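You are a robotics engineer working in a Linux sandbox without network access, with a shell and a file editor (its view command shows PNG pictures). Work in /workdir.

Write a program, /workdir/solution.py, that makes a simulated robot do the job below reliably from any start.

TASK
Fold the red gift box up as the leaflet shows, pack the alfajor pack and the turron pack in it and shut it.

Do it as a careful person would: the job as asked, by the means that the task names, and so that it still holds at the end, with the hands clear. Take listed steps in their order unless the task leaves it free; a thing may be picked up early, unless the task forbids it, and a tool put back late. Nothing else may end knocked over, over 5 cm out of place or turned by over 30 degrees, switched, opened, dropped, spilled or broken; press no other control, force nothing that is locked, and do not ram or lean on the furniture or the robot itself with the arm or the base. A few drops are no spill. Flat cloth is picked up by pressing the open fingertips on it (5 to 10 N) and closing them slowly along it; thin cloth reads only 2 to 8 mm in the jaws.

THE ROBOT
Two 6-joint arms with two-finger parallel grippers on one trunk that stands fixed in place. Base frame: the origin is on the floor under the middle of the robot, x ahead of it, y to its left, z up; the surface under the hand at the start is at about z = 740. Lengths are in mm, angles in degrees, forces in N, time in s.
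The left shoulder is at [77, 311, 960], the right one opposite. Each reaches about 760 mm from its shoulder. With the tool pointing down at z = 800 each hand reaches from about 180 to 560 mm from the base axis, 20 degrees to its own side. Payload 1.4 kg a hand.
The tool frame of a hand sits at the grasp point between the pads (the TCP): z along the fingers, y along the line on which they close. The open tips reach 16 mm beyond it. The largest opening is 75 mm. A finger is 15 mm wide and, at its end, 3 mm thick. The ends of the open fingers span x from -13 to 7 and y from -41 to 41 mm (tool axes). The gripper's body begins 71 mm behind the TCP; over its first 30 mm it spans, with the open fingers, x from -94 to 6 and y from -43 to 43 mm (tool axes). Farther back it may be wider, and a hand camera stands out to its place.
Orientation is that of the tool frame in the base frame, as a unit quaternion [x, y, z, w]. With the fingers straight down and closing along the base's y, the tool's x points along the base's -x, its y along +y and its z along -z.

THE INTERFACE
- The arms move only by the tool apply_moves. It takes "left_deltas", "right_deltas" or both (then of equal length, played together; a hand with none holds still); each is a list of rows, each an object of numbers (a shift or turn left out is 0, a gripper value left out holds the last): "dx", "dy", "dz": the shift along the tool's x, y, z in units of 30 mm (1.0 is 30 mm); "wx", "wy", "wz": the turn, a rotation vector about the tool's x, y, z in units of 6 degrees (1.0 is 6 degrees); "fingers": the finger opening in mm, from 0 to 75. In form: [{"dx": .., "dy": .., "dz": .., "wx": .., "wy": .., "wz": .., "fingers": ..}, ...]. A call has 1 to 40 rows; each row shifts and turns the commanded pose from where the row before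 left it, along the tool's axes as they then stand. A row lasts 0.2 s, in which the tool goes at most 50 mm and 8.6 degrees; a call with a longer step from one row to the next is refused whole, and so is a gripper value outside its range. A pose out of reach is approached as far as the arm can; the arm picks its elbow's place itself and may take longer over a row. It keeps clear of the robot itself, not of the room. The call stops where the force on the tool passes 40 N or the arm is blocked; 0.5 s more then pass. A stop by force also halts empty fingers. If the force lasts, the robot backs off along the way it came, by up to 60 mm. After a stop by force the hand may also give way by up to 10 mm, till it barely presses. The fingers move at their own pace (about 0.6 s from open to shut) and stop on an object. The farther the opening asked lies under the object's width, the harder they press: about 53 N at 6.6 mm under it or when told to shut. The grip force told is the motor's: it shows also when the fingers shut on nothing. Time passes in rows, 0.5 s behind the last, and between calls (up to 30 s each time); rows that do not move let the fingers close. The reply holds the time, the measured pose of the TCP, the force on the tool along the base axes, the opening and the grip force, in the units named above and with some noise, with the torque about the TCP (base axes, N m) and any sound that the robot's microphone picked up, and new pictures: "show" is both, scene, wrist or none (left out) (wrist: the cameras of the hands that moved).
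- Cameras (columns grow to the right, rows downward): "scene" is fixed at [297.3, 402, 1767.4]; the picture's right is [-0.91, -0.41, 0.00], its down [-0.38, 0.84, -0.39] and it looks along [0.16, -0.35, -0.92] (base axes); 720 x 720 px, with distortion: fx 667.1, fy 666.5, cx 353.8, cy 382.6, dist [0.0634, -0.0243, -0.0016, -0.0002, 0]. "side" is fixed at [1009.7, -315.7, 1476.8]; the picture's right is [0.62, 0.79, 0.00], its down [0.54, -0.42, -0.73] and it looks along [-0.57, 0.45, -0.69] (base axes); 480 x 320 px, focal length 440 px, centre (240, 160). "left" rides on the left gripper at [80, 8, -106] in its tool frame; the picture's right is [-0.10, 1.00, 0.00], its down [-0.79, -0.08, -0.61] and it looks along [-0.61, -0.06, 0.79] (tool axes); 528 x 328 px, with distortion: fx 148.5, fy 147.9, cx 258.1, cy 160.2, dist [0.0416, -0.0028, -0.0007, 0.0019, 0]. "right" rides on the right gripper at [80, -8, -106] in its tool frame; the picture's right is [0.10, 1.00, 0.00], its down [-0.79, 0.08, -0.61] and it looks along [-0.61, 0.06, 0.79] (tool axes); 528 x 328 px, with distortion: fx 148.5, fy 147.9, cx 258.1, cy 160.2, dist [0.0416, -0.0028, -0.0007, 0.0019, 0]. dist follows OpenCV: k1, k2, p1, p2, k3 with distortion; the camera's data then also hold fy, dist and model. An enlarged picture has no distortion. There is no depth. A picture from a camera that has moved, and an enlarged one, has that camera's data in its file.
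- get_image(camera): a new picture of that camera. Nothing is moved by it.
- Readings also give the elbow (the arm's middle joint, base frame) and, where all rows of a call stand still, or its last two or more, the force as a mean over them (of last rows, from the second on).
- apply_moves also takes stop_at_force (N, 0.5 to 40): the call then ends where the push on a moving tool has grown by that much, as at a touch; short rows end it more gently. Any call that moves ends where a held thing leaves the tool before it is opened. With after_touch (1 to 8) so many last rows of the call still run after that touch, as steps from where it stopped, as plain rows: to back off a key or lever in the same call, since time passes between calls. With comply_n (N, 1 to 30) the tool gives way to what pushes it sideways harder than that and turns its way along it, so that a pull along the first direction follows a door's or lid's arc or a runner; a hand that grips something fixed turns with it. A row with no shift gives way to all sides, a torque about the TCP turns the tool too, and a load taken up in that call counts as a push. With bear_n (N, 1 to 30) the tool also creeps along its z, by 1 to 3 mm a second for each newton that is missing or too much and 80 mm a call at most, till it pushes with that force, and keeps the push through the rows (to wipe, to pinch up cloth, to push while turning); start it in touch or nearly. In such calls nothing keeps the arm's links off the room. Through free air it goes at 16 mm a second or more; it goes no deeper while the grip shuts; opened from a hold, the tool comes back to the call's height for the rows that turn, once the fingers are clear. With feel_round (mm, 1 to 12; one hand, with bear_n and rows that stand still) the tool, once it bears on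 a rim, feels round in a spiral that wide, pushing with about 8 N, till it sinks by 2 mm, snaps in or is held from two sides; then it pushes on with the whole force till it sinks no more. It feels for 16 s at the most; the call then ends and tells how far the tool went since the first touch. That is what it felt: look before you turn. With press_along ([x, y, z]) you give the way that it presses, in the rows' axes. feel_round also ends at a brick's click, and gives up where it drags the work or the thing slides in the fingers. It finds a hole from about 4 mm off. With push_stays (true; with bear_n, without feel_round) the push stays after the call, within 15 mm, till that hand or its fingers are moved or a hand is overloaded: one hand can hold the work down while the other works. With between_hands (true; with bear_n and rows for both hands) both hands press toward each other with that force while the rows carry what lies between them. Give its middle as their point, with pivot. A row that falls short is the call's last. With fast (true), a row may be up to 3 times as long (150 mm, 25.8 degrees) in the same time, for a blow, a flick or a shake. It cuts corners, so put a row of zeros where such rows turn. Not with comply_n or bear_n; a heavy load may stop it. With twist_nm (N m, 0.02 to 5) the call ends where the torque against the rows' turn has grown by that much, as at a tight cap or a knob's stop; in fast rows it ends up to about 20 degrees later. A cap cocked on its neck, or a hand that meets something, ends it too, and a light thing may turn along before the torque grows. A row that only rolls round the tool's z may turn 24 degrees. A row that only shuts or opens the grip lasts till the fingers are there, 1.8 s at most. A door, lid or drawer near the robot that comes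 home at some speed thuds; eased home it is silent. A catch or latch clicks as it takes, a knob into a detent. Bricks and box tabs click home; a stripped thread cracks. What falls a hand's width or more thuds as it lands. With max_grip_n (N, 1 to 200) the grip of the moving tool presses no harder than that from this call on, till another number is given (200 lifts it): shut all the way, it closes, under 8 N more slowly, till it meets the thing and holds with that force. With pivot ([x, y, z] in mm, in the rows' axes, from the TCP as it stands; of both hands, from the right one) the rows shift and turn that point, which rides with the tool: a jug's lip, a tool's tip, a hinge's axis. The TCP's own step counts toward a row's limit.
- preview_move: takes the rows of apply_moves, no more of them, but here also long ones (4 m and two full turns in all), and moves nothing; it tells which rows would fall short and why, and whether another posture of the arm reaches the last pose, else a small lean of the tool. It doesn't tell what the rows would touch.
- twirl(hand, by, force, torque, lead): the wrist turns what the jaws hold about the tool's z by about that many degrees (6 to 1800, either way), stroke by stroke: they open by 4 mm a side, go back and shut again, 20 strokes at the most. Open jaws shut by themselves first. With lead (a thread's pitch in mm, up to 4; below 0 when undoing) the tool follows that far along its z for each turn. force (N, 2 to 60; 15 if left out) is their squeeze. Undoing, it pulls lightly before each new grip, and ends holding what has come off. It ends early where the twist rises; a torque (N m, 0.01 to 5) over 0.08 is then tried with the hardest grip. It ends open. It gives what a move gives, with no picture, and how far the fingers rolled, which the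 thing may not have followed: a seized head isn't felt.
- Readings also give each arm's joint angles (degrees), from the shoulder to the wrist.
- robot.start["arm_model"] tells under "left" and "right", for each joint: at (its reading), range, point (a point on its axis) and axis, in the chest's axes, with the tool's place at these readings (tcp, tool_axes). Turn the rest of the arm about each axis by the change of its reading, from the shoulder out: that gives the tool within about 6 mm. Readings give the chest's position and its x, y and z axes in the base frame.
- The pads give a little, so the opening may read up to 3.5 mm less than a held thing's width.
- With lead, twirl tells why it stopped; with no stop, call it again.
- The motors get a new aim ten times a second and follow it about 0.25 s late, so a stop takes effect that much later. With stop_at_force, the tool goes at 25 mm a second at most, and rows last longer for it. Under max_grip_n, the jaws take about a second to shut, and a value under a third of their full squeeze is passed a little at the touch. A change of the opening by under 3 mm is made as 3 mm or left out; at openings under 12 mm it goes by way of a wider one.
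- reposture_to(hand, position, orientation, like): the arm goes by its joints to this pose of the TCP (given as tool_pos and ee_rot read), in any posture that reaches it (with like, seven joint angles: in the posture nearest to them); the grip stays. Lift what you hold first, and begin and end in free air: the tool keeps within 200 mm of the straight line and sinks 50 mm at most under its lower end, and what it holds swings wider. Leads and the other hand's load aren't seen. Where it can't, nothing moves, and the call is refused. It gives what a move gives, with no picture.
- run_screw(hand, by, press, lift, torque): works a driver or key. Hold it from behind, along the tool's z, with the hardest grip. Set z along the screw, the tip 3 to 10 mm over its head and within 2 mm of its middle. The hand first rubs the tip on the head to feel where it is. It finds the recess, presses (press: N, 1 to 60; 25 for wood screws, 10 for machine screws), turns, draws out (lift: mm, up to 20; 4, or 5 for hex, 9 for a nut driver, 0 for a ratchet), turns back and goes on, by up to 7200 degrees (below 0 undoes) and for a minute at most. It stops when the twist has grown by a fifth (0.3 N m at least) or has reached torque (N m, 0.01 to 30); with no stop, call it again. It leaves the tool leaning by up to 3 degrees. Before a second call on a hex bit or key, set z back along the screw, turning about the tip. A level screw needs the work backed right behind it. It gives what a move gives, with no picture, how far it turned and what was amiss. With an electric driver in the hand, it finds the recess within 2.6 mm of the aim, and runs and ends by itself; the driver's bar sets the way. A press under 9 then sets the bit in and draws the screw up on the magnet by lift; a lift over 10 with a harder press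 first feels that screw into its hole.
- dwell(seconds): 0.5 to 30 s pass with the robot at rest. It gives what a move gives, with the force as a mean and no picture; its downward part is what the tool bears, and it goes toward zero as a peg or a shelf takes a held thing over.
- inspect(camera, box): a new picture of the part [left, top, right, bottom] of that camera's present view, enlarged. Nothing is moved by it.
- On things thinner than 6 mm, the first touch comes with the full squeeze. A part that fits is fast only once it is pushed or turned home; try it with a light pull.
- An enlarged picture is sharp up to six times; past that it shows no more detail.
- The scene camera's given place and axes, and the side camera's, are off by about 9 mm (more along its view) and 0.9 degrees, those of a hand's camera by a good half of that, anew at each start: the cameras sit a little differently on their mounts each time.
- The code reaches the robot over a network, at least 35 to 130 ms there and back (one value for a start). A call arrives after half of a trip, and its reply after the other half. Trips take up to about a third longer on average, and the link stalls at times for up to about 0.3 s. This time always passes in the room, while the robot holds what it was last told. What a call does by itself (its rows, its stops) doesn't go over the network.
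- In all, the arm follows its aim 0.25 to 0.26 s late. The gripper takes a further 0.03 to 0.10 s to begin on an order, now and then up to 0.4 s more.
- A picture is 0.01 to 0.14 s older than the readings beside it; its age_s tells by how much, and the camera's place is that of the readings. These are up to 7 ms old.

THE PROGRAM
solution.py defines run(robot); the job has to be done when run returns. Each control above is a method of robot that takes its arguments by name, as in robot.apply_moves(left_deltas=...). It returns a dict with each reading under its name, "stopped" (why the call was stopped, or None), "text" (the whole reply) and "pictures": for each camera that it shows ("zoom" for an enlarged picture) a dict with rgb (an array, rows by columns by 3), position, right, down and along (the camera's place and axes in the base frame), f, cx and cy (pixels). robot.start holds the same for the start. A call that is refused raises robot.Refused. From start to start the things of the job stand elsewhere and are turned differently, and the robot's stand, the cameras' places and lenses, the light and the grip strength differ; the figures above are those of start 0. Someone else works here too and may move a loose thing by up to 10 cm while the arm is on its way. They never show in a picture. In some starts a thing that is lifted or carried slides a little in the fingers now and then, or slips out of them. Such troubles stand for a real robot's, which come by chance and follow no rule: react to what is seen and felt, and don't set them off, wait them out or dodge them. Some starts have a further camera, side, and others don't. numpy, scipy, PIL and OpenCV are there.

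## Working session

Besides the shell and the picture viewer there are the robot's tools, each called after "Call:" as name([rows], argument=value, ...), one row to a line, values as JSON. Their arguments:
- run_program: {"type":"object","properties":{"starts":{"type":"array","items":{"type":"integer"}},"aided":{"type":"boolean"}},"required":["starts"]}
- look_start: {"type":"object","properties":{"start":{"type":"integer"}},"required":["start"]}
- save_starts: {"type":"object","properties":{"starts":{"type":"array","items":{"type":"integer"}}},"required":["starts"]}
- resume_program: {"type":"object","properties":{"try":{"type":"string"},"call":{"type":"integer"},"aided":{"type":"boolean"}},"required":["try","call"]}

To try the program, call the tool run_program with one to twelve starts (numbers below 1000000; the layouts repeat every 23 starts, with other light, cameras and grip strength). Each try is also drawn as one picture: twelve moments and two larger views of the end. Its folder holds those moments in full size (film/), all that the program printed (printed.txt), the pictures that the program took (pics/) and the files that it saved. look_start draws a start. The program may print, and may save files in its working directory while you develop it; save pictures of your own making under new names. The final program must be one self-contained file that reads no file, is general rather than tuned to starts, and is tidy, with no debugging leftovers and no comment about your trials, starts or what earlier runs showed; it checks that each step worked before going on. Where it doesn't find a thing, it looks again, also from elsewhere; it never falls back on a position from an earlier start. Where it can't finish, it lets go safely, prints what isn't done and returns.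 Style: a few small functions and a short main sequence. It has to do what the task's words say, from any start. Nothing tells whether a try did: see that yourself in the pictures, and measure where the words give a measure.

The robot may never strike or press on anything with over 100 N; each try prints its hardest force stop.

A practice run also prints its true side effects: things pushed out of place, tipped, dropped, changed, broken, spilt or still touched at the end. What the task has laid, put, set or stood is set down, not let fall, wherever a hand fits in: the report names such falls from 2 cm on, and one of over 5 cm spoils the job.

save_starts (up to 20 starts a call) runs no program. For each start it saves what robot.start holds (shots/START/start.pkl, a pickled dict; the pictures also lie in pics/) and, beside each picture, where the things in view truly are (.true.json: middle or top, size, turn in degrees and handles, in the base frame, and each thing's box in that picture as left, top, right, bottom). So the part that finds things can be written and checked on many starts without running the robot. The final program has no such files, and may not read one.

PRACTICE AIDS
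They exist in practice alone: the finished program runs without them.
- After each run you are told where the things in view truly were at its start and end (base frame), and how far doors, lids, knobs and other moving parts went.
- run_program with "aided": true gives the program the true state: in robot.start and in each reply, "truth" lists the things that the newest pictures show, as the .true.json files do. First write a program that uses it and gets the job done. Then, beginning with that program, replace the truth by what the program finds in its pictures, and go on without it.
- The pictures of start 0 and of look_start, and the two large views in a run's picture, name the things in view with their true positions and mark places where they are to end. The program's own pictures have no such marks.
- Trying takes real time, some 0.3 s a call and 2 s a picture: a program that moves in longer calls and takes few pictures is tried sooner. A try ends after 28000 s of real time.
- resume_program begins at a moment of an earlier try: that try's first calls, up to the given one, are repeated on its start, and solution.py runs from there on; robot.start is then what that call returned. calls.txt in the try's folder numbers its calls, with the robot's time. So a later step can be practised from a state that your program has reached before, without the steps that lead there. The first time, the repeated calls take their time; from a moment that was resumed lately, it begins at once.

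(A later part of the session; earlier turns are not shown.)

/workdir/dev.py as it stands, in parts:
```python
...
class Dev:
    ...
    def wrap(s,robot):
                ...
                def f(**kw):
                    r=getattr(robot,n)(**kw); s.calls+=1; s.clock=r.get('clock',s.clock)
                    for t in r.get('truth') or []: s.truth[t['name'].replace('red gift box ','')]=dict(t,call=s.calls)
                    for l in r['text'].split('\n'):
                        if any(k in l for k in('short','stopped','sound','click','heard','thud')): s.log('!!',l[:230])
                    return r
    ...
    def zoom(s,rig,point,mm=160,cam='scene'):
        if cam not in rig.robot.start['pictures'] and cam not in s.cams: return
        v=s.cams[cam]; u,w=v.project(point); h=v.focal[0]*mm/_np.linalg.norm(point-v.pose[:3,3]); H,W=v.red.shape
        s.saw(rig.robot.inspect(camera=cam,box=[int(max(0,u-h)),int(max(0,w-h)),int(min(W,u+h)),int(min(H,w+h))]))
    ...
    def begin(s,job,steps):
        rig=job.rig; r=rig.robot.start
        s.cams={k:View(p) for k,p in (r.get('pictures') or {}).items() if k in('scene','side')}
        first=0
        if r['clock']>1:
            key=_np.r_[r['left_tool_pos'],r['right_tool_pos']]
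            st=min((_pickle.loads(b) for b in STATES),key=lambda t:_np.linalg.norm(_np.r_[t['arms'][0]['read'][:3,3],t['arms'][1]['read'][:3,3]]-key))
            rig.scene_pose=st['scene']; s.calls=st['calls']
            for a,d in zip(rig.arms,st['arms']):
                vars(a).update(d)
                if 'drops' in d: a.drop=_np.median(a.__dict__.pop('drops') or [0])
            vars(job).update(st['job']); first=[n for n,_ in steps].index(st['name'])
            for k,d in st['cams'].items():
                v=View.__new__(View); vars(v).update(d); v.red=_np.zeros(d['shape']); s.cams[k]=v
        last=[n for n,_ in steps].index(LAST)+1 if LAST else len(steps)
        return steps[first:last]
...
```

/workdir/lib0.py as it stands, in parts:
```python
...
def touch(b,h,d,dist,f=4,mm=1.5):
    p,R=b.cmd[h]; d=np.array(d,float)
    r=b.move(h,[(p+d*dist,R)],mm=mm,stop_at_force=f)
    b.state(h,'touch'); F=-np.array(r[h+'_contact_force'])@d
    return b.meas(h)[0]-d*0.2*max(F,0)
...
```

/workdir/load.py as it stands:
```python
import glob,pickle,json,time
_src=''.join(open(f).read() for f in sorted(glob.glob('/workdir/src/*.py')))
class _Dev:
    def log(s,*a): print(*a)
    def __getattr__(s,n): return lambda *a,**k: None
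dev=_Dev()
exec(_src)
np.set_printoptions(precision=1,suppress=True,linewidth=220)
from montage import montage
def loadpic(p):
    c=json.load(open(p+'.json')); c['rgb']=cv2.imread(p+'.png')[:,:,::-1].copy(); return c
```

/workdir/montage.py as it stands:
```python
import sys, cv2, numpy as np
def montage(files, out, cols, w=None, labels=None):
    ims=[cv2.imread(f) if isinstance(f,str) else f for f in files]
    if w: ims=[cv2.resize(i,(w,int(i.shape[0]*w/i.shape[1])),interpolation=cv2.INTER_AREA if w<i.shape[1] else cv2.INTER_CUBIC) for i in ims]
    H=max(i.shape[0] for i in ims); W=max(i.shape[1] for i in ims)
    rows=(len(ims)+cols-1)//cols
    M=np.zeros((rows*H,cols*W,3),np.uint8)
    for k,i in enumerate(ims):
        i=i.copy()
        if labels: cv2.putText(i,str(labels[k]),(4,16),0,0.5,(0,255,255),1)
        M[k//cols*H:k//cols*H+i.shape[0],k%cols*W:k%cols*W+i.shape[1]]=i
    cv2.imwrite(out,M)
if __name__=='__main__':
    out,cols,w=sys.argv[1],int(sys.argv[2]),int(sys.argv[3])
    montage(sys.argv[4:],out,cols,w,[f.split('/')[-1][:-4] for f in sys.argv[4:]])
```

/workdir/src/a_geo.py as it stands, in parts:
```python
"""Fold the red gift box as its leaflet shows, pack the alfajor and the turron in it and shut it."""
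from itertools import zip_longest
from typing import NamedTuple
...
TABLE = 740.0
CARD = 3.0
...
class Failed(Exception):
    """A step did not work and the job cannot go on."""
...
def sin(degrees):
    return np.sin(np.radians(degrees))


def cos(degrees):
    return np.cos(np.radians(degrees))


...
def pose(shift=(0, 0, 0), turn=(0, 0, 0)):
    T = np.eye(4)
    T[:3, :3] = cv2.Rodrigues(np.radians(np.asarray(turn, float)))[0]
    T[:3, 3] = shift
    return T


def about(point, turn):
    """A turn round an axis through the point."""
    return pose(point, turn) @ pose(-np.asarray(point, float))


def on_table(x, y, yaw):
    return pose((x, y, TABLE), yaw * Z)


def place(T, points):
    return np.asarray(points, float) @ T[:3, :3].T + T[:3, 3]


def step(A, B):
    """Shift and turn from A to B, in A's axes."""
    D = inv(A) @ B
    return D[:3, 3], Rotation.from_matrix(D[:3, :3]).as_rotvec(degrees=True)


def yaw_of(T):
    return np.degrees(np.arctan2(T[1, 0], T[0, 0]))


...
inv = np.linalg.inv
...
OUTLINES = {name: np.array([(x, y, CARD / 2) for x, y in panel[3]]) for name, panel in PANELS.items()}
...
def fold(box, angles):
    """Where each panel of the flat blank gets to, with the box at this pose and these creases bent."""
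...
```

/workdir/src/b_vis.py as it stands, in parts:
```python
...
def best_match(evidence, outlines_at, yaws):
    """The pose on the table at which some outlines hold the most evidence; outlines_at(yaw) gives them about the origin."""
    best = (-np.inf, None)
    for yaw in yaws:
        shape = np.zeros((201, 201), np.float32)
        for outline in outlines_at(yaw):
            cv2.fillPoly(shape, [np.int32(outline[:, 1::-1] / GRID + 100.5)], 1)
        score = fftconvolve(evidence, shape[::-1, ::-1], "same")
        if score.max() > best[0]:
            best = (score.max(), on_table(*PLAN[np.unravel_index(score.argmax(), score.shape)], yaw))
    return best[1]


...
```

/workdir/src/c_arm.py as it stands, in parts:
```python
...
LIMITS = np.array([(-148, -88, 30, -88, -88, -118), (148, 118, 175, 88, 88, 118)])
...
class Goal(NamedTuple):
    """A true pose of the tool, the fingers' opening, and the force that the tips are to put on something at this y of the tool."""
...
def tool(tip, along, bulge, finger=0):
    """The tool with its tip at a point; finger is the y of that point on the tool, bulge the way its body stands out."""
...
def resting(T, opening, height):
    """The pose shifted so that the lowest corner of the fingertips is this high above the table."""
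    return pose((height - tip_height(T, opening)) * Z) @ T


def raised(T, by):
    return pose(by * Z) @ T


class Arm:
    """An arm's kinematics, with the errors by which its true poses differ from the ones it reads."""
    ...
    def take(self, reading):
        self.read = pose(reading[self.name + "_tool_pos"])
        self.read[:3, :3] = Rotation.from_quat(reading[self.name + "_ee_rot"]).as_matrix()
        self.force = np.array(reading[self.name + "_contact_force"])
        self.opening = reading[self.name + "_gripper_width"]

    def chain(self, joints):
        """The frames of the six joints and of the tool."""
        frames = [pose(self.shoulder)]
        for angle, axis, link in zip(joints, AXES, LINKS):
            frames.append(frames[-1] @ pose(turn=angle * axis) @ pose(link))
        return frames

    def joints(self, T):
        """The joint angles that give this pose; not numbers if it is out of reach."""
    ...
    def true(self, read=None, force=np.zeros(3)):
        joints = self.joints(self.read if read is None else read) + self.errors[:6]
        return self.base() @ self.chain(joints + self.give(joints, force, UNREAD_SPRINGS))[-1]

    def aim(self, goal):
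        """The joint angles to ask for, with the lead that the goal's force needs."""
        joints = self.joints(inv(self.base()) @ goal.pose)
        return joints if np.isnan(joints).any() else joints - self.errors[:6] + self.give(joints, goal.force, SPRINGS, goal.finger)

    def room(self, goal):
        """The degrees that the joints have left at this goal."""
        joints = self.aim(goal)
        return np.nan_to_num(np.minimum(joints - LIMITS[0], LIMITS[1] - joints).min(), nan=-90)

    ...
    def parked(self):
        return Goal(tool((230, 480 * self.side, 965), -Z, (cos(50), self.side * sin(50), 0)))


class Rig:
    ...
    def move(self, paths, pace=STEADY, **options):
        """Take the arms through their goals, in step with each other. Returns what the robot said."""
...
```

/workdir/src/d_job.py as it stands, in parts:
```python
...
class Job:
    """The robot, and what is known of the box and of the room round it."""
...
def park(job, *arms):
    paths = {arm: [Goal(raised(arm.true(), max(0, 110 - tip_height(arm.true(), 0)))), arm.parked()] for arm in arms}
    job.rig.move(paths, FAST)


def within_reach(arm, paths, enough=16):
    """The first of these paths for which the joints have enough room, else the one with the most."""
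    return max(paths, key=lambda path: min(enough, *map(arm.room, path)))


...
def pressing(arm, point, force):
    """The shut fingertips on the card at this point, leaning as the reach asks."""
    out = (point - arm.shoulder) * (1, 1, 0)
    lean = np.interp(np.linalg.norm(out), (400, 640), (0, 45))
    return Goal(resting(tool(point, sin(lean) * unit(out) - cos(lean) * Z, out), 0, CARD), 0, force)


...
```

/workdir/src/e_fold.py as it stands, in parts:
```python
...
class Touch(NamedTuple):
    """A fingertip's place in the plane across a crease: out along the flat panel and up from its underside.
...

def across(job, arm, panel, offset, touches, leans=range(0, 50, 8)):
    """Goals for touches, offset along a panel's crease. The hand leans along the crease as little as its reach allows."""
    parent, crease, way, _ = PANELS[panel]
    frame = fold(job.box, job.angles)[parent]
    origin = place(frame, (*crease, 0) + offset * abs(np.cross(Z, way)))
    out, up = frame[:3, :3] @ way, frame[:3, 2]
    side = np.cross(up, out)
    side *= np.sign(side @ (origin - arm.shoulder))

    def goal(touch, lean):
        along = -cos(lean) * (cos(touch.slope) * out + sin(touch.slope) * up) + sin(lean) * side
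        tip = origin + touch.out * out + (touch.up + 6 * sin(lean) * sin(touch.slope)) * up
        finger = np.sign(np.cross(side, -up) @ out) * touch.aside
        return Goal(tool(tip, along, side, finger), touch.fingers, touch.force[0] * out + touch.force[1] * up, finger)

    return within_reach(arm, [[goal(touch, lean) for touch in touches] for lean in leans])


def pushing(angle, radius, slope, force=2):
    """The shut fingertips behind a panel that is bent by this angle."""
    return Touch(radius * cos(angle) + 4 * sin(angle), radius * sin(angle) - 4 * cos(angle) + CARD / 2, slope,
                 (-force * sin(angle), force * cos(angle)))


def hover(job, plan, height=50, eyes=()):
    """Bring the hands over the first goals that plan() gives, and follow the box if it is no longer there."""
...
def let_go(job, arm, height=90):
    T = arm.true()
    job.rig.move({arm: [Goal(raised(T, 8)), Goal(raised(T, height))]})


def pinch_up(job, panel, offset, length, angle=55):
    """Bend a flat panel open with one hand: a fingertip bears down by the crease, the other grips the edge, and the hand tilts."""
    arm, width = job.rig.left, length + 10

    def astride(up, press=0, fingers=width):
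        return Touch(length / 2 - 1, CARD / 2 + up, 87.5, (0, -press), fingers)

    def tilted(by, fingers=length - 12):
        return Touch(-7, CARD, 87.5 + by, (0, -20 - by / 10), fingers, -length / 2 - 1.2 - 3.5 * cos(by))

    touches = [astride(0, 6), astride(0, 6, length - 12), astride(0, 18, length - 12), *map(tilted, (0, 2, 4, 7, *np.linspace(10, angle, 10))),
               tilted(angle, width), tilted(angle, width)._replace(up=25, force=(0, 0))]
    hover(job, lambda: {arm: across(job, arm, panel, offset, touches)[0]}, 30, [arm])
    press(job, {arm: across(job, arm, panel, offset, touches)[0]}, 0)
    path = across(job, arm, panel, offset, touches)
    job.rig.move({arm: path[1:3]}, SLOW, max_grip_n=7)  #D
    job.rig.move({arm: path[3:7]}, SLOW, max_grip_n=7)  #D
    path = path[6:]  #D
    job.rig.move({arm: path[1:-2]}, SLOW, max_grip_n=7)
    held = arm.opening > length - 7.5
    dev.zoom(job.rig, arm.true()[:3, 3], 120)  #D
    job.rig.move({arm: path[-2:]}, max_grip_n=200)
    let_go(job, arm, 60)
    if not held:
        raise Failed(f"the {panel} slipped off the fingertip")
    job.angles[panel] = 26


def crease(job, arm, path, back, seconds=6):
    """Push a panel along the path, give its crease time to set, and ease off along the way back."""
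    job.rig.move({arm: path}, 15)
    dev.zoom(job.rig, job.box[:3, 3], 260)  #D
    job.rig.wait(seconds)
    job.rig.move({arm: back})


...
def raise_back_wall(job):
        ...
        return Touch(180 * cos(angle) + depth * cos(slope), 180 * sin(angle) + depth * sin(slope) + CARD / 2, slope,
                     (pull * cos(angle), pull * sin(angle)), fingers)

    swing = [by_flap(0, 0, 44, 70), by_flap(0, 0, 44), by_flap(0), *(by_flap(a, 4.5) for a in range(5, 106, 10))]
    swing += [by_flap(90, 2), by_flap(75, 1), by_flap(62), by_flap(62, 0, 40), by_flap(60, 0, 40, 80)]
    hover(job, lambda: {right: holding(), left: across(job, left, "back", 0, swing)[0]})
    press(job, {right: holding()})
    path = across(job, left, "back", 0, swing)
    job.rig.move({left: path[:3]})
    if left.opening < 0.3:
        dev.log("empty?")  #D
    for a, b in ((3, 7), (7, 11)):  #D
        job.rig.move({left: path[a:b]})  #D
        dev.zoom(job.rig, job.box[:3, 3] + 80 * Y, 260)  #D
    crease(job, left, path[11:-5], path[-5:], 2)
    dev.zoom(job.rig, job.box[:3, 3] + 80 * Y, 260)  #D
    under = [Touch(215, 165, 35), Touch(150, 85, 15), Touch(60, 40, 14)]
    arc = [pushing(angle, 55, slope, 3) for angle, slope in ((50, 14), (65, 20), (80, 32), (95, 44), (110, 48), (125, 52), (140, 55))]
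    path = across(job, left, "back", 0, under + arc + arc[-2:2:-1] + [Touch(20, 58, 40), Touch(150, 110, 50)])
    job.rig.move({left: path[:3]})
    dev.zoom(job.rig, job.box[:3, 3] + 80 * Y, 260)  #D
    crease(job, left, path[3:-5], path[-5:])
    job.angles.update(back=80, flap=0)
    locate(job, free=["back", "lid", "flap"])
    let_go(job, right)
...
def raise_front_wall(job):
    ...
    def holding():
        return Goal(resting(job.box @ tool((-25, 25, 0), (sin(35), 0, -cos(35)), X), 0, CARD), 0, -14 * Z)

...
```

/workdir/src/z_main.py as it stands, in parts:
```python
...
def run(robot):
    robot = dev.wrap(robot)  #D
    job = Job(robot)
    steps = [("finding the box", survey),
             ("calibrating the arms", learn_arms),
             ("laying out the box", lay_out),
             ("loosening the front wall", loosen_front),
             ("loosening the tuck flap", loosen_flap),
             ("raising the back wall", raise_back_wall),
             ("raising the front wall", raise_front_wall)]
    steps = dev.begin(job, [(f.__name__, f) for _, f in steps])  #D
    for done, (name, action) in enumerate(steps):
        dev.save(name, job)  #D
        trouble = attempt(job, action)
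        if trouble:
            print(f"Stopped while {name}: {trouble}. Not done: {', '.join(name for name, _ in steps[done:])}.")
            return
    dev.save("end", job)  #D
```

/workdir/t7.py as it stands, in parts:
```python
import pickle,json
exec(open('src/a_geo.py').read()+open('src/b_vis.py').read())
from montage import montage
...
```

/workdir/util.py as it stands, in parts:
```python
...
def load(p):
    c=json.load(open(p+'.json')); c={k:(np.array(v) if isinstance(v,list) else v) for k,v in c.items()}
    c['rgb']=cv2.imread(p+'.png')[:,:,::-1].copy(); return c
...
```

View /workdir/v/m.png

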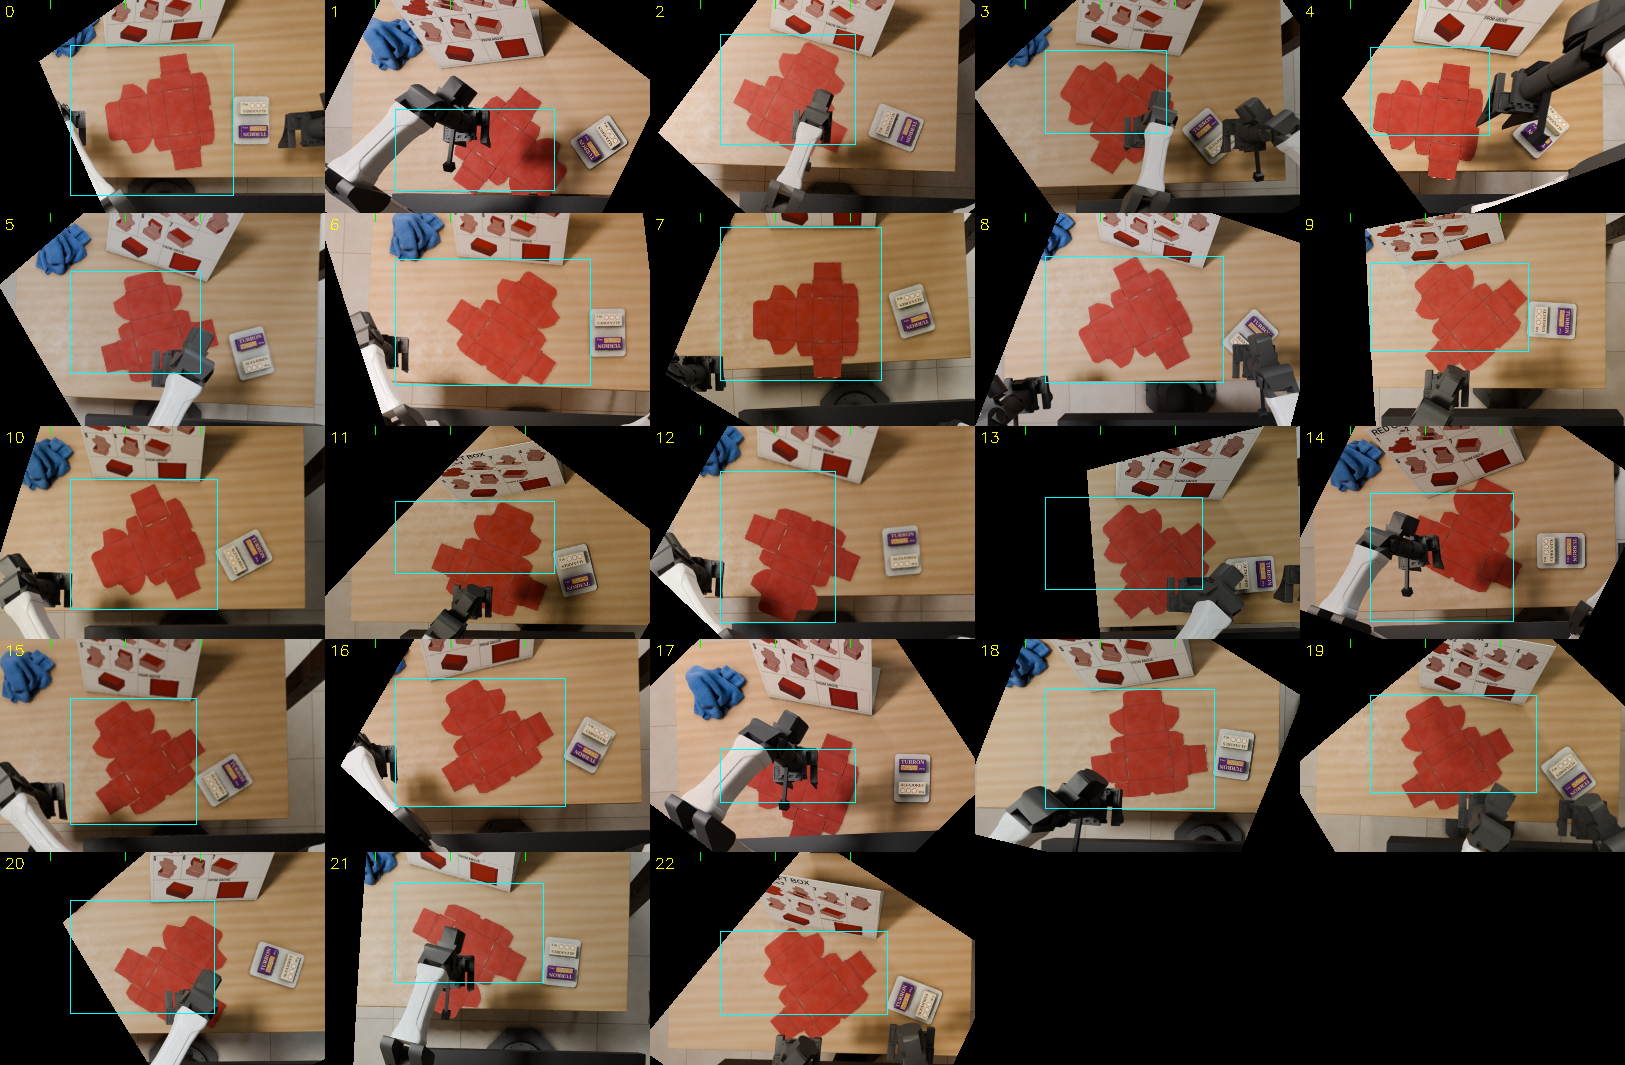

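```bash
cd /workdir; python3 - <<'E'
p='src/e_fold.py'; s=open(p).read()
s=s.replace("max_grip_n=7","max_grip_n=11").replace("(0, -20 - by / 10)","(0, -22 - by / 12)")
s=s.replace("(sin(35), 0, -cos(35)), X), 0, CARD), 0, -14 * Z)","(sin(18), 0, -cos(18)), X), 0, CARD), 0, -14 * Z)")
s=s.replace('''    if left.opening < 0.3:
        dev.log("empty?")  #D
    for a, b in ((3, 7), (7, 11)):  #D
        job.rig.move({left: path[a:b]})  #D
        dev.zoom(job.rig, job.box[:3, 3] + 80 * Y, 260)  #D
    crease(job, left, path[11:-5], path[-5:], 2)
    dev.zoom(job.rig, job.box[:3, 3] + 80 * Y, 260)  #D
''','''    if left.opening < 1:
        raise Failed("the flap is not between the fingers")
    crease(job, left, path[3:-5], path[-5:], 3)
''')
s=s.replace('''    job.rig.move({left: path[:3]})
    dev.zoom(job.rig, job.box[:3, 3] + 80 * Y, 260)  #D
    crease(job, left, path[3:-5]''','''    job.rig.move({left: path[:3]})
    crease(job, left, path[3:-5]''')
s+='''    let_go(job, left, 200)
    park(job, right)


# ---------------------------------------------------------------- ears and side walls

def outward(arm):
    """The side of the box, along its x, that is this arm's once the lid stands away from the robot."""
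    return -arm.side


def by_front_wall(job, course, seconds=0):
    """Grip the front wall with the left hand and take the box through the poses course() gives; rest at the middle one."""
    arm = job.rig.left

    def path(lean):
        grip = fold(np.eye(4), job.angles)["front"] @ tool((-24, -98, CARD / 2), (sin(lean), cos(lean), 0), X)
        poses = course()
        return [Goal(job.box @ grip @ pose(-45 * Z), 36), Goal(job.box @ grip, 36), Goal(job.box @ grip, 0), Goal(job.box @ grip, 0),
                *(Goal(box @ grip, 0) for box in poses), Goal(poses[-1] @ grip, 30), Goal(poses[-1] @ grip @ pose(-60 * Z), 30)]

    def best():
        return within_reach(arm, [path(lean) for lean in (0, 10, 20, 30, -10, -20)], 10)

    hover(job, lambda: {arm: best()[0]}, 0, [arm])
    goals, end = best(), course()[-1]
    job.rig.move({arm: goals[:4]})
    if arm.opening < 1:
        raise Failed("the front wall is not between the fingers")
    crease(job, arm, goals[4:-8], goals[-8:], seconds) if seconds else job.rig.move({arm: goals[4:]})
    job.box = end


def sliding(start, target):
    turn = wrap(yaw_of(target) - yaw_of(start))
    return [on_table(*(start + k * (target - start))[:2, 3], yaw_of(start) + k * turn) for k in np.linspace(0, 1, 8)]


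def rolling(box, side):
    """Poses that tip the box onto a flat side wall and back, which bends that wall's crease."""
    return [box @ about((side * 93.2, 0, 0), side * angle * Y) for angle in (*range(10, 61, 10), *range(50, -1, -10))]


def station(job, y, room):
    """A place for the box with its lid away from the robot, at least this far from what lies to the right."""
    return on_table(min(max(400, job.near + 125), job.far - 245), max(y, job.right + room), -90)


def turn_box(job):
    def course():
        target = station(job, 150, 255)
        aside = on_table(*target[:2, 3], yaw_of(job.box))
        return sliding(job.box, aside)[1::3] + sliding(aside, target)

    by_front_wall(job, course)
    park(job, job.rig.left)


def fold_ears(job, arm, helper):
    """Sweep both ears of the arm's side in, while the helper pins the other side wall to the table."""
    s = outward(arm)
    side = "right" if s > 0 else "left"

    def sweep(wall, toward):
        ear, y = f"{side} {wall} ear", -toward * 94

        def behind(angle, radius=42, gap=3, force=1):
            frame = fold(job.box, {**job.angles, ear: angle})[ear]
            tip = place(frame, (s * (90 + radius), y, -gap))
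            along = job.box[:3, :3] @ (-s * cos(33), 0.2, -sin(33))
            return Goal(tool(tip, along, Z), 0, force * frame[:3, 2])

        return [behind(0, 110, 16, 0), behind(0, 42, 16, 0), *map(behind, range(0, 136, 15)), behind(105), behind(75, 42, 12, 0), behind(60, 50, 50, 0)]

    def holding():
        return pressing(helper, place(job.box, (-s * 185, -10, 0)), -14 * Z)

    hover(job, lambda: {arm: sweep("front", 1)[0], helper: holding()}, 30, [arm])
    press(job, {helper: holding()})
    for wall, toward in (("front", 1), ("back", -1)):
        path = sweep(wall, toward)
        crease(job, arm, path[:-3], path[-3:], 4)
        job.angles[f"{side} {wall} ear"] = 78
    let_go(job, helper, 60)
    locate(job, [arm], [f"{side} front ear", f"{side} back ear"])
    let_go(job, arm, 60)


def fold_left_ears(job):
    fold_ears(job, job.rig.left, job.rig.right)


def fold_right_ears(job):
    fold_ears(job, job.rig.right, job.rig.left)
    park(job, job.rig.right)


def lock_side(job, arm, helper):
    """Push the outer wall up with one finger, roll the inner wall over with the other, and squeeze its tabs home."""
    s = outward(arm)
    side = "right" if s > 0 else "left"

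    def holding():
        return Goal(resting(job.box @ tool((-s * 36, -8, 0), (s * sin(30), 0, -cos(30)), s * X), 0, CARD), 0, -14 * Z)

    def fork(slope, up, fingers):
        return Touch(0, up, slope, (-1.5, 0), fingers, fingers / 2)

    touches = [Touch(165, 30, 20), Touch(64, 25, 20), *(pushing(*at) for at in ((35, 62, 19), (48, 62, 17), (62, 60, 15), (76, 56, 13), (92, 52, 12)))]
    touches += [fork(12, 52, 24), fork(12, 52, 48), *(fork(slope, 51, 48) for slope in range(12, 89, 19))]
    touches += [fork(88, up, fingers) for up, fingers in ((44, 44), (38, 36), (33, 27), (29, 18))]
    touches += [fork(89, 27, 10)._replace(fingers=0)] * 2 + [fork(89, 27, 10)._replace(fingers=30), fork(89, 100, 10)._replace(fingers=30)]

    def path():
        return across(job, arm, f"{side} outer", -20, touches)

    hover(job, lambda: {arm: path()[0], helper: Goal(raised(holding().pose, 60), 0)}, 20, [arm])
    press(job, {helper: holding()})
    goals = path()
    for a, b in ((0, 4), (4, 7), (7, 11), (11, 14), (14, 18)):  #D
        job.rig.move({arm: goals[a:b]}, 12, max_grip_n=25)  #D
        dev.zoom(job.rig, job.box[:3, 3], 150, "side")  #D
    said = job.rig.move({arm: goals[18:-2]}, 12, max_grip_n=25)
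    dev.zoom(job.rig, job.box[:3, 3], 150, "side")  #D
    job.rig.move({arm: goals[-2:]}, max_grip_n=200)
    let_go(job, helper, 120)
    job.angles.update({f"{side} {part}": 90 for part in ("outer", "top", "inner", "front ear", "back ear")}, front=89, back=89)
    park(job, job.rig.right)
    locate(job)
    if "click" not in said:
        dev.log("no click")  #D


def close_right_side(job):
    by_front_wall(job, lambda: rolling(job.box, 1), 3)
    job.angles["right outer"] = 33
    lock_side(job, job.rig.right, job.rig.left)


def close_left_side(job):
    def course():
        target = station(job, 60, 160)
        return sliding(job.box, target)[1::2] + rolling(target, -1)

    by_front_wall(job, course, 3)
    job.angles["left outer"] = 33
    lock_side(job, job.rig.left, job.rig.right)
'''
open(p,'w').write(s)
p='src/z_main.py'; s=open(p).read()
s=s.replace('''raise_front_wall)]''','''raise_front_wall),
             ("turning the box", turn_box),
             ("folding the left ears", fold_left_ears),
             ("folding the right ears", fold_right_ears),
             ("closing the right side", close_right_side),
             ("closing the left side", close_left_side)]''')
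open(p,'w').write(s)
E
cat > fake.py <<'E'
# offline dry run: ideal robot; per call: joint room, wrist x, wrist gap, gripper gap, lowest body point, panels touched
exec(open('load.py').read())
from scipy.spatial import cKDTree
def _box(x0,x1,y0,y1,z0,z1,d=5):
    g=np.stack(np.meshgrid(*[np.linspace(a,b,max(2,int(abs(b-a)/d)+1)) for a,b in((x0,x1),(y0,y1),(z0,z1))],indexing='ij'),-1)
    m=np.ones(g.shape[:3],bool); m[1:-1,1:-1,1:-1]=False; return g[m]
_BODY=np.concatenate([_box(-95,7,-47,47,-86,-60),_box(75,101,-21,21,-134,-106),_box(-14,75,-4,4,-128,-120),
    np.array([(-44+30*cos(a),30*sin(a),z) for a in range(0,360,12) for z in range(-170,-86,6)])])
_ZS=np.arange(16,-60,-3.)
_FING=np.array([(x,y,z) for z in _ZS for x in np.linspace(np.interp(-z,(-16,35,50),(-5,-50,-95)),7,int(4+(16-z)/4)) for y in(0,np.interp(-z,(-16,10,50),(2.5,7.5,27)))])
def gripper_points(w):
    F=_FING.copy(); F[:,1]=np.minimum(47,F[:,1]+w/2); return np.concatenate([F,F*(1,-1,1),_BODY])
_SPH=np.array([(cos(a)*cos(b),sin(a)*cos(b),sin(b)) for a in range(0,360,15) for b in range(-75,76,15)])
class Fake:
    class Refused(Exception): pass
    def __init__(s):
        s.T={}; s.w={'left':75,'right':75}; s.track=[]; s.t=0; s.n=0
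        for h,sd in(('left',1),('right',-1)): s.T[h]=Arm(h,sd).parked().pose
        s.start=s.reply()
    def reply(s):
        r=dict(text='click',stopped=None,clock=s.t)
        for h in s.T:
            r[h+'_tool_pos']=s.T[h][:3,3]; r[h+'_ee_rot']=Rotation.from_matrix(s.T[h][:3,:3]).as_quat(); r[h+'_contact_force']=[0,0,0]; r[h+'_gripper_width']=max(s.w[h],s.held); r[h+'_grasp_force']=0
        return r
    held=2
    def apply_moves(s,fast=False,**kw):
        import inspect
        rows={h:kw[h+'_deltas'] for h in s.T if h+'_deltas' in kw}; s.n+=1
        who='/'.join(f.function for f in inspect.stack()[2:5][::-1] if f.function not in('trial','<module>'))+':'+''.join(h[0] for h in rows)
        for i in range(len(next(iter(rows.values())))):
            for h,R in rows.items():
                g=lambda *k: np.array([R[i].get(a,0) for a in k]); d,t=g('dx','dy','dz')*30,g('wx','wy','wz')*6
                assert np.linalg.norm(d)<(150 if fast else 50) and np.linalg.norm(t)<(25.8 if fast else 8.6),(d,t)
                T0=s.T[h]; s.T[h]=s.T[h]@pose(d,t); s.w[h]=R[i].get('fingers',s.w[h]) if kw.get('max_grip_n',200)>15 else max(R[i].get('fingers',s.w[h]),s.hold(h))
            s.t+=.2; s.track.append((s.n,who,dict(s.T),dict(s.w),s.job.box,dict(s.job.angles)))
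        s.t+=.5; return s.reply()
    def hold(s,h): return min(s.w[h],66)
    def dwell(s,seconds): s.t+=seconds; return s.reply()
def locate(job,arms=(),free=()):
    for k in free: job.angles.setdefault(k,0)
    return 0
dev.log=lambda *a:None
_press=press
def press(job,goals,height=CARD):
    d={a:a.drop for a in goals}; _press(job,goals,height)
    for a in goals: a.drop=0
def touched(P,box,angles):
    out=set()
    for name,F in fold(box,angles).items():
        if name is None: continue
        q=place(inv(F),P); q=q[abs(q[:,2]-1.5)<3]; c=OUTLINES[name][:,:2].astype(np.float32)
        q=q[(q[:,:2]>c.min(0)).all(1)&(q[:,:2]<c.max(0)).all(1)]
        if any(cv2.pointPolygonTest(c,(float(x),float(y)),False)>0 for x,y,_ in q): out.add(''.join(w[0] for w in name.split()[:-1]).upper()+name.split()[-1])
    return out
def report(job,verbose=False):
    F=job.rig.robot; out={}; hits={}; names={}; last=None
    for n,who,T1,w,box,angles in F.track:
      for k in((.33,.67,1) if verbose and last else(1,)):
        T={h:last[h]@pose(*[k*v for v in step(last[h],T1[h])]) if last else T1[h] for h in T1}
        W={};G={};A={}
        for a in job.rig.arms:
            q=a.joints(T[a.name]); fr=a.chain(q); W[a.name]=np.linspace(fr[3][:3,3],fr[4][:3,3],5); G[a.name]=place(T[a.name],gripper_points(w[a.name]))
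            A[a.name]=(np.concatenate([W[a.name][::2],np.linspace(fr[2][:3,3],fr[3][:3,3],6)])[:,None]+42*_SPH).reshape(-1,3)
        row=[min(np.minimum(a.joints(T[a.name])-LIMITS[0],LIMITS[1]-a.joints(T[a.name])).min() for a in job.rig.arms),
             min(W[h][-1,0] for h in W),min(G[h][:,0].min() for h in W),np.linalg.norm(W['left'][:,None]-W['right'][None],axis=2).min(),
             min(99,cKDTree(np.r_[G['left'][::3],A['left']]).query(np.r_[G['right'][::3],A['right']],distance_upper_bound=99)[0].min()),min(G[h][2*len(_FING):,2].min() for h in W)-TABLE]
        out[n]=np.minimum(out.get(n,1e9),row); names[n]=who
        if verbose:
            for h in W:
                if h[0] in who.split(':')[1]: hits.setdefault(n,set()).update(h[0]+'.'+x for x in touched(np.r_[G[h][np.r_[_FING[:,2],_FING[:,2],_BODY[:,2]]<0],A[h]],box,angles))
      last=T1
    if verbose:
        for n,r in out.items():
            if verbose>1 or hits.get(n) or (r<(8,200,145,150,12,8)).any(): print('   ',n,names[n],r.round().astype(int),*sorted(hits.get(n,())))
    A=np.array(list(out.values())); return f'room,wristx,gripx,wristgap,gripgap,bodyz {A.min(0).round().astype(int)} at {np.array(list(out))[A.argmin(0)]} t={F.t:.0f}'
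def trial(box,angles,*steps,verbose=False,room=None):
    job=Job(Fake()); job.rig.robot.job=job; job.box=box; job.angles=dict(angles); job.near,job.far,job.right=room or (box[0,3]-125,box[0,3]+245,box[1,3]-165)
    try:
        for s in steps: s(job)
    except Failed as e: print('FAILED',s.__name__,e)
    print(box[:2,3],job.right,report(job,verbose)); return job
E
cat > t11.py <<'E'
exec(open('fake.py').read())
for x,y,r in((400,90,-240),(450,181,16),(400,181,16),(450,90,-240)):
    trial(on_table(x,y,10),{'back':77,'front':26},raise_front_wall,turn_box,fold_left_ears,fold_right_ears,close_right_side,close_left_side,verbose=(x,y)==(400,90),room=(x-125,x+245,r))
E
time python3 t11.py
```

```text
FAILED fold_left_ears the left hand cannot reach [316. 363. 863.]
    2 raise_front_wall:lr [ 14 279 166 292  99  85] l.back l.lid
    4 raise_front_wall/press/press:l [ 47 353 220 292  99  66] l.lid
    5 raise_front_wall/crease:r [ 47 353 220 191  26  30] r.front
    7 raise_front_wall/let_go:l [ 27 353 220 264  99  69] l.lid
    9 turn_box/by_front_wall/hover:l [  1 259 150 541  99 153]
    10 turn_box/by_front_wall:l [ 12 259 150 545  99 109] l.front
    11 turn_box/by_front_wall:l [ 12 259 150 561  99 109] l.Lwing l.back l.flap l.front l.lid
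[400.  90.] -240 room,wristx,gripx,wristgap,gripgap,bodyz [  1 259 150 182  21  30] at [9 1 1 6 6 5] t=33
FAILED fold_left_ears the left hand cannot reach [366. 484. 863.]
[450. 181.] 16 room,wristx,gripx,wristgap,gripgap,bodyz [  5 259 150 177  19  29] at [9 1 1 6 6 5] t=34
FAILED fold_left_ears the left hand cannot reach [316. 484. 863.]
[400. 181.] 16 room,wristx,gripx,wristgap,gripgap,bodyz [ 12 259 150 181  20  30] at [12 12 12  6  6  5] t=34
FAILED fold_left_ears the left hand cannot reach [366. 363. 863.]
[450.  90.] -240 room,wristx,gripx,wristgap,gripgap,bodyz [  4 259 150 182  20  30] at [ 9 12 12  6  6  5] t=33
real	0m4.669s
user	0m4.198s
sys	0m0.249s
```

```bash
cd /workdir; cat > t14.py <<'E'
exec(open('fake.py').read())
job=Job(Fake()); job.angles=dict(front=80,back=77)
def ears(arm,slope,fwd,walls=(('front',1),('back',-1))):
    s=-arm.side; side='right' if s>0 else 'left'; G=[]
    for wall,toward in walls:
        ear=f'{side} {wall} ear'
        for angle,radius,gap in((0,80,16),(0,42,3),(60,42,3),(135,42,3)):
            fr=fold(job.box,{**job.angles,ear:angle})[ear]
            G.append(Goal(tool(place(fr,(s*(90+radius),-toward*94,-gap)),job.box[:3,:3]@(-s*cos(slope),fwd,-sin(slope)),Z)))
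    return G
def side(arm,leans=range(0,50,8)):
    s=-arm.side; sd='right' if s>0 else 'left'
    T=[Touch(150,30,20),Touch(64,25,20),pushing(92,52,12),Touch(0,51,50,(0,0),48,24),Touch(0,51,88,(0,0),48,24),Touch(0,100,88,(0,0),10,5)]
    return across(job,arm,f'{sd} outer',-20,T,leans)
def sc(arm,G): return f'{min(map(arm.room,G)):4.0f}/{min(arm.chain(arm.aim(g))[4][0,3] if arm.room(g)>-80 else 0 for g in G):3.0f}'
for arm in job.rig.arms:
  print(arm.name,' yaw: ears33 ears45 side(lean0)')
  for cx in(400,450):
    for cy in(30,100,180,270):
        out=[]
        for yaw in((-90,-75,-60) if arm.side>0 else(-80,-90,-105)):
            job.box=on_table(cx,cy,yaw)
            out.append(f'{yaw}: {sc(arm,ears(arm,33,.2))} {sc(arm,ears(arm,45,.2))} {sc(arm,side(arm,[0]))}')
        print(cx,f'{cy:3}',' | '.join(out))
E
python3 t14.py
```

```text
left  yaw: ears33 ears45 side(lean0)
400  30 -90:   25/288   25/290   10/425 | -75:    0/215    6/225   17/317 | -60:  -16/154   -2/172  -17/214
400 100 -90:   10/288   28/290   -7/425 | -75:    9/215   10/225   10/317 | -60:  -15/154   -7/172    5/214
400 180 -90:  -12/288    5/290  -90/  0 | -75:    4/215   21/225    0/317 | -60:   -1/154    1/172   10/214
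400 270 -90:  -26/288  -12/290  -90/  0 | -75:  -16/215    1/225  -29/317 | -60:   -3/154   18/172    1/214
450  30 -90:   31/338   37/340    2/475 | -75:   12/265   17/275   17/367 | -60:   -1/204    7/222   -3/264
450 100 -90:   17/338   32/340  -23/475 | -75:   19/265   21/275   10/367 | -60:   -3/204    3/222   14/264
450 180 -90:   -5/338   11/340  -90/  0 | -75:   18/265   31/275   -4/367 | -60:    8/204    9/222   11/264
450 270 -90:  -90/  0   -5/340  -90/  0 | -75:   -6/265   11/275  -90/  0 | -60:   16/204   25/222    1/264
right  yaw: ears33 ears45 side(lean0)
400  30 -80:   31/341   38/338    0/438 | -90:   20/288   24/290   13/425 | -105:    2/215    9/225    9/317
400 100 -80:   35/341   40/338   12/438 | -90:   22/288   28/290   18/425 | -105:   10/215   19/225    5/317
400 180 -80:   39/341   46/338  -90/  0 | -90:   30/288   38/290  -90/  0 | -105:   24/215   34/225   -5/317
400 270 -80:   37/341   19/338  -90/  0 | -90:   46/288   34/290  -90/  0 | -105:   43/215   46/225  -90/  0
450  30 -80:   31/391   37/388  -90/  0 | -90:   33/338   36/340   12/475 | -105:   13/265   20/275   18/367
450 100 -80:   34/391   34/388  -90/  0 | -90:   33/338   39/340   -3/475 | -105:   19/265   28/275   16/367
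450 180 -80:   32/391   21/388  -90/  0 | -90:   41/338   45/340  -90/  0 | -105:   32/265   41/275  -90/  0
450 270 -80:   10/391  -90/  0  -90/  0 | -90:   33/338   10/340  -90/  0 | -105:   47/265   30/275  -90/  0
```

```bash
cd /workdir; python3 - <<'E'
s=open('t14.py').read()
s=s[:s.index('for arm in job.rig.arms:')]+'''
for arm in job.rig.arms:
  print(arm.name,' yaw: front48 back35 side(lean 16,24,32)')
  for cx in(400,450):
    for cy in(60,120,180,270):
        out=[]
        for yaw in(-90,-78):
            job.box=on_table(cx,cy,yaw)
            out.append(f'{yaw}: {sc(arm,ears(arm,48,.25,[("front",1)]))} {sc(arm,ears(arm,35,.57,[("back",-1)]))} '+' '.join(sc(arm,side(arm,[l])) for l in(16,24,32)))
        print(cx,f'{cy:3}',' | '.join(out))
'''
open('t14.py','w').write(s)
E
python3 t14.py
```

```text
left  yaw: front48 back35 side(lean 16,24,32)
400  60 -90:   25/285   32/356   13/373   17/347   -4/321 | -78:    9/234   20/310    3/286  -15/261  -30/238
400 120 -90:   30/285   33/356    9/373   10/347   15/321 | -78:   14/234   21/310   13/286    6/261  -17/238
400 180 -90:   13/285   29/356   -8/373    4/347    8/321 | -78:   22/234   25/310    9/286   10/261   14/238
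400 270 -90:   -5/285   26/356  -90/  0  -90/  0  -18/322 | -78:    6/234   28/310  -13/286   -2/261    8/238
450  60 -90:   37/335   39/406   13/423   16/397    7/372 | -78:   20/284   32/360   14/336   -2/311  -15/288
450 120 -90:   34/335   34/406    7/423   12/397   15/371 | -78:   25/284   33/360   15/336   12/311   -6/288
450 180 -90:   19/335   30/406  -19/423    2/397   10/371 | -78:   32/284   34/360   10/336   13/311   13/288
450 270 -90:    2/335   28/406  -90/  0  -90/  0  -90/  0 | -78:   16/284   30/360  -19/336   -1/311    9/288
right  yaw: front48 back35 side(lean 16,24,32)
400  60 -90:   24/285   37/356   10/373   -2/347  -12/322 | -78:   39/341   43/395   17/389   17/364    6/339
400 120 -90:   30/285   44/356    9/373   -0/347   -8/322 | -78:   42/341   48/395   18/389   17/364    6/339
400 180 -90:   39/285   48/356   12/373    5/347   -2/321 | -78:   49/341   54/395   21/389   18/364   10/339
400 270 -90:   50/285   56/356  -90/  0  -90/  0  -90/  0 | -78:   45/341   51/395  -90/  0  -90/  0   -1/339
450  60 -90:   36/335   50/406   19/423   10/397   -0/371 | -78:   48/391   42/445   17/439   17/414   17/389
450 120 -90:   41/335   51/406   20/423   10/397    2/371 | -78:   52/391   47/445   18/439   21/414   17/389
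450 180 -90:   49/335   55/406  -13/423   14/397    8/371 | -78:   56/391   52/445  -90/  0   19/414   19/389
450 270 -90:   37/335   46/406  -90/  0  -90/  0  -90/  0 | -78:   28/391   35/445  -90/  0  -90/  0  -90/  0
```

```bash
cd /workdir; cat > t15.py <<'E'
exec(open('load.py').read())
for s in range(23):
    T={}
    for f in glob.glob(f'shots/{s}/pics/*.true.json'):
        d=json.load(open(f)); d=d if isinstance(d,list) else d.get('things',d)
        for t in d: T[t['name']]=t
    b=T['sweets board']; 
    if s==0: print(b,T['turron pack'])
    c=place(pose(b['centre'],b['yaw']*Z),[(i*b['size'][0]/2,j*b['size'][1]/2,0) for i in(-1,1) for j in(-1,1)])
    print(s,'ymax %.0f x %.0f..%.0f'%(c[:,1].max(),c[:,0].min(),c[:,0].max()),*[(int(T[k]['centre'][0]),int(T[k]['centre'][1]),int(T[k]['yaw'])) for k in('alfajor pack','turron pack') if k in T])
E
python3 t15.py
```

```text
{'name': 'sweets board', 'centre': [445.0, -194.0, 744.0], 'size': [140.0, 190.0, 8.0], 'yaw': 90.0, 'tilt': 0, 'foot_top_z': [740.0, 748.0], 'box': [-28, 135, 41, 191]} {'name': 'turron pack', 'centre': [400.0, -194.0, 758.0], 'size': [105.0, 48.0, 20.0], 'yaw': 90.0, 'tilt': 0, 'foot_top_z': [748.0, 768.0], 'box': [-28, 147, -16, 158]}
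0 ymax -124 x 350..540 (490, -194, 90) (400, -194, 90)Traceback (most recent call last):
  File "/workdir/t15.py", line 7, in <module>
    b=T['sweets board'];
      ~^^^^^^^^^^^^^^^^
KeyError: 'sweets board'
```

```bash
cd /workdir; sed -i "s/    b=T\['sweets board'\]; /    b=T.get('sweets board')\n    if not b: print(s,'-'); continue/; /if s==0/d" t15.py; python3 t15.py
```

```text
0 ymax -124 x 350..540 (490, -194, 90) (400, -194, 90)
1 -
2 -
3 ymax 5 x 283..519 (366, -137, -51) (436, -81, -51)
4 -
5 -
6 ymax -233 x 393..591 (537, -306, 93) (447, -311, 93)
7 ymax -141 x 403..621 (556, -221, 104) (469, -243, 104)
8 ymax -168 x 322..556 (407, -253, -134) (471, -316, -134)
9 -
10 ymax -50 x 326..536 (410, -126, -153) (452, -206, -153)
11 -
12 ymax -135 x 340..542 (396, -216, -85) (486, -209, -85)
13 ymax -206 x 287..437 (360, -260, -177) (365, -350, -177)
14 -
15 ymax 16 x 265..483 (351, -62, -149) (397, -140, -149)
16 ymax -144 x 384..618 (540, -275, 60) (462, -230, 60)
17 -
18 -
19 ymax -140 x 292..528 (445, -225, 129) (375, -282, 129)
20 -
21 -
22 ymax -171 x 290..486 (373, -326, -20) (403, -242, -20)
```

```bash
cd /workdir; python3 - <<'E'
p='src/e_fold.py'; s=open(p).read()
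s=s.replace("def across(job, arm, panel, offset, touches, leans=range(0, 50, 8)):","def across(job, arm, panel, offset, touches):")
s=s.replace('''    def goal(touch, lean):
''','''    def goal(touch, leans):
        lean = np.interp(touch.slope, (20, 80), leans)
''')
s=s.replace("    return within_reach(arm, [[goal(touch, lean) for touch in touches] for lean in leans])",
"    return within_reach(arm, ([goal(touch, leans) for touch in touches] for leans in sorted(product(range(0, 49, 12), repeat=2), key=sum)))")
s=s.replace("along = job.box[:3, :3] @ (-s * cos(33), 0.2, -sin(33))","along = job.box[:3, :3] @ (-s * cos(slope), forward, -sin(slope))")
s=s.replace("def sweep(wall, toward):","def sweep(wall, toward, slope, forward):")
s=s.replace('sweep("front", 1)[0]','sweep(*ears[0])[0]')
s=s.replace('''    for wall, toward in (("front", 1), ("back", -1)):
        path = sweep(wall, toward)
''','''    for wall, *how in ears:
        path = sweep(wall, *how)
''')
s=s.replace('''    side = "right" if s > 0 else "left"

    def sweep(''','''    side = "right" if s > 0 else "left"
    ears = ("front", 1, 48, 0.25), ("back", -1, 35, 0.57)

    def sweep(''')
s=s.replace("return [behind(0, 110, 16, 0), behind(0, 42, 16, 0), *map(behind, range(0, 136, 15)), behind(105),","return [behind(0, 95, 16, 0), behind(0, 47, 16, 0), behind(0, 47), *map(behind, range(15, 136, 15)), behind(105),")
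s=s.replace("job.right + room), -90)","job.right + room), -76)")
s=s.replace("touches = [Touch(165, 30, 20), Touch(64, 25, 20), *(pushing(*at) for at in ((35, 62, 19), (48, 62, 17), (62, 60, 15), (76, 56, 13), (92, 52, 12)))]",
 "touches = [Touch(140, 55, 25), Touch(64, 26, 25), *(pushing(*at) for at in ((35, 62, 23), (48, 62, 20), (62, 60, 17), (76, 56, 14), (92, 52, 12)))]")
s=s.replace("station(job, 150, 255)","station(job, 130, 250)")
open(p,'w').write(s)
p='src/d_job.py'; s=open(p).read()
s=s.replace('''    return max(paths, key=lambda path: min(enough, *map(arm.room, path)))
''','''    best = (-np.inf, None)
    for path in paths:
        best = max(best, (min(map(arm.room, path)), path), key=lambda rated: rated[0])
        if best[0] >= enough:
            break
    return best[1]
''').replace("enough=16","enough=12")
open(p,'w').write(s)
p='src/a_geo.py'; s=open(p).read()
s=s.replace("import zip_longest","import product, zip_longest")
open(p,'w').write(s)
E
sed -i 's/(450,181,16),(400,181,16)/(450,195,30),(400,195,30)/' t11.py; time python3 t11.py
```

```text
FAILED close_right_side the left hand cannot reach [354.  38. 875.]
    2 raise_front_wall:lr [ 14 279 166 292  99  85] l.back l.lid
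    4 raise_front_wall/press/press:l [ 47 353 220 292  99  66] l.lid
    5 raise_front_wall/crease:r [ 47 353 220 191  26  30] r.front
    7 raise_front_wall/let_go:l [ 27 353 220 264  99  69] l.lid
    9 turn_box/by_front_wall/hover:l [  1 259 150 541  99 153]
    10 turn_box/by_front_wall:l [ 12 259 150 545  99 109] l.front
    11 turn_box/by_front_wall:l [ 12 259 150 560  99 109] l.Lwing l.front l.lid
    13 fold_left_ears/fold_ears/hover:lr [ 13 223 126 468  99  82]
    18 fold_left_ears/fold_ears/crease:l [ 18 266 202 358  99   6] l.LBear
    25 fold_right_ears/fold_ears/crease:r [ 46 344 245 341  99  52] r.RFear
    27 fold_right_ears/fold_ears/crease:r [ 46 386 245 358  99   6] r.RBear
    33 close_right_side/by_front_wall:l [ 12 259 150 721  99  92] l.front
[400.  90.] -240 room,wristx,gripx,wristgap,gripgap,bodyz [  1 223 126 182  21   6] at [ 9 14 13  6  6 18] t=90
FAILED close_left_side the right hand cannot reach [453. 146. 890.]
[450. 195.] 30 room,wristx,gripx,wristgap,gripgap,bodyz [  7 259 128 178  16   6] at [ 9 12 13  6 42 18] t=140
FAILED close_left_side the right hand cannot reach [403. 146. 890.]
[400. 195.] 30 room,wristx,gripx,wristgap,gripgap,bodyz [  3 223 108 181  16   5] at [16 16 13  6 42 18] t=139
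FAILED close_right_side the left hand cannot reach [395.  75. 858.]
[450.  90.] -240 room,wristx,gripx,wristgap,gripgap,bodyz [  4 259 144 182  20   6] at [ 9 12 13  6  6 18] t=91
real	0m10.997s
user	0m10.914s
sys	0m0.075s
```

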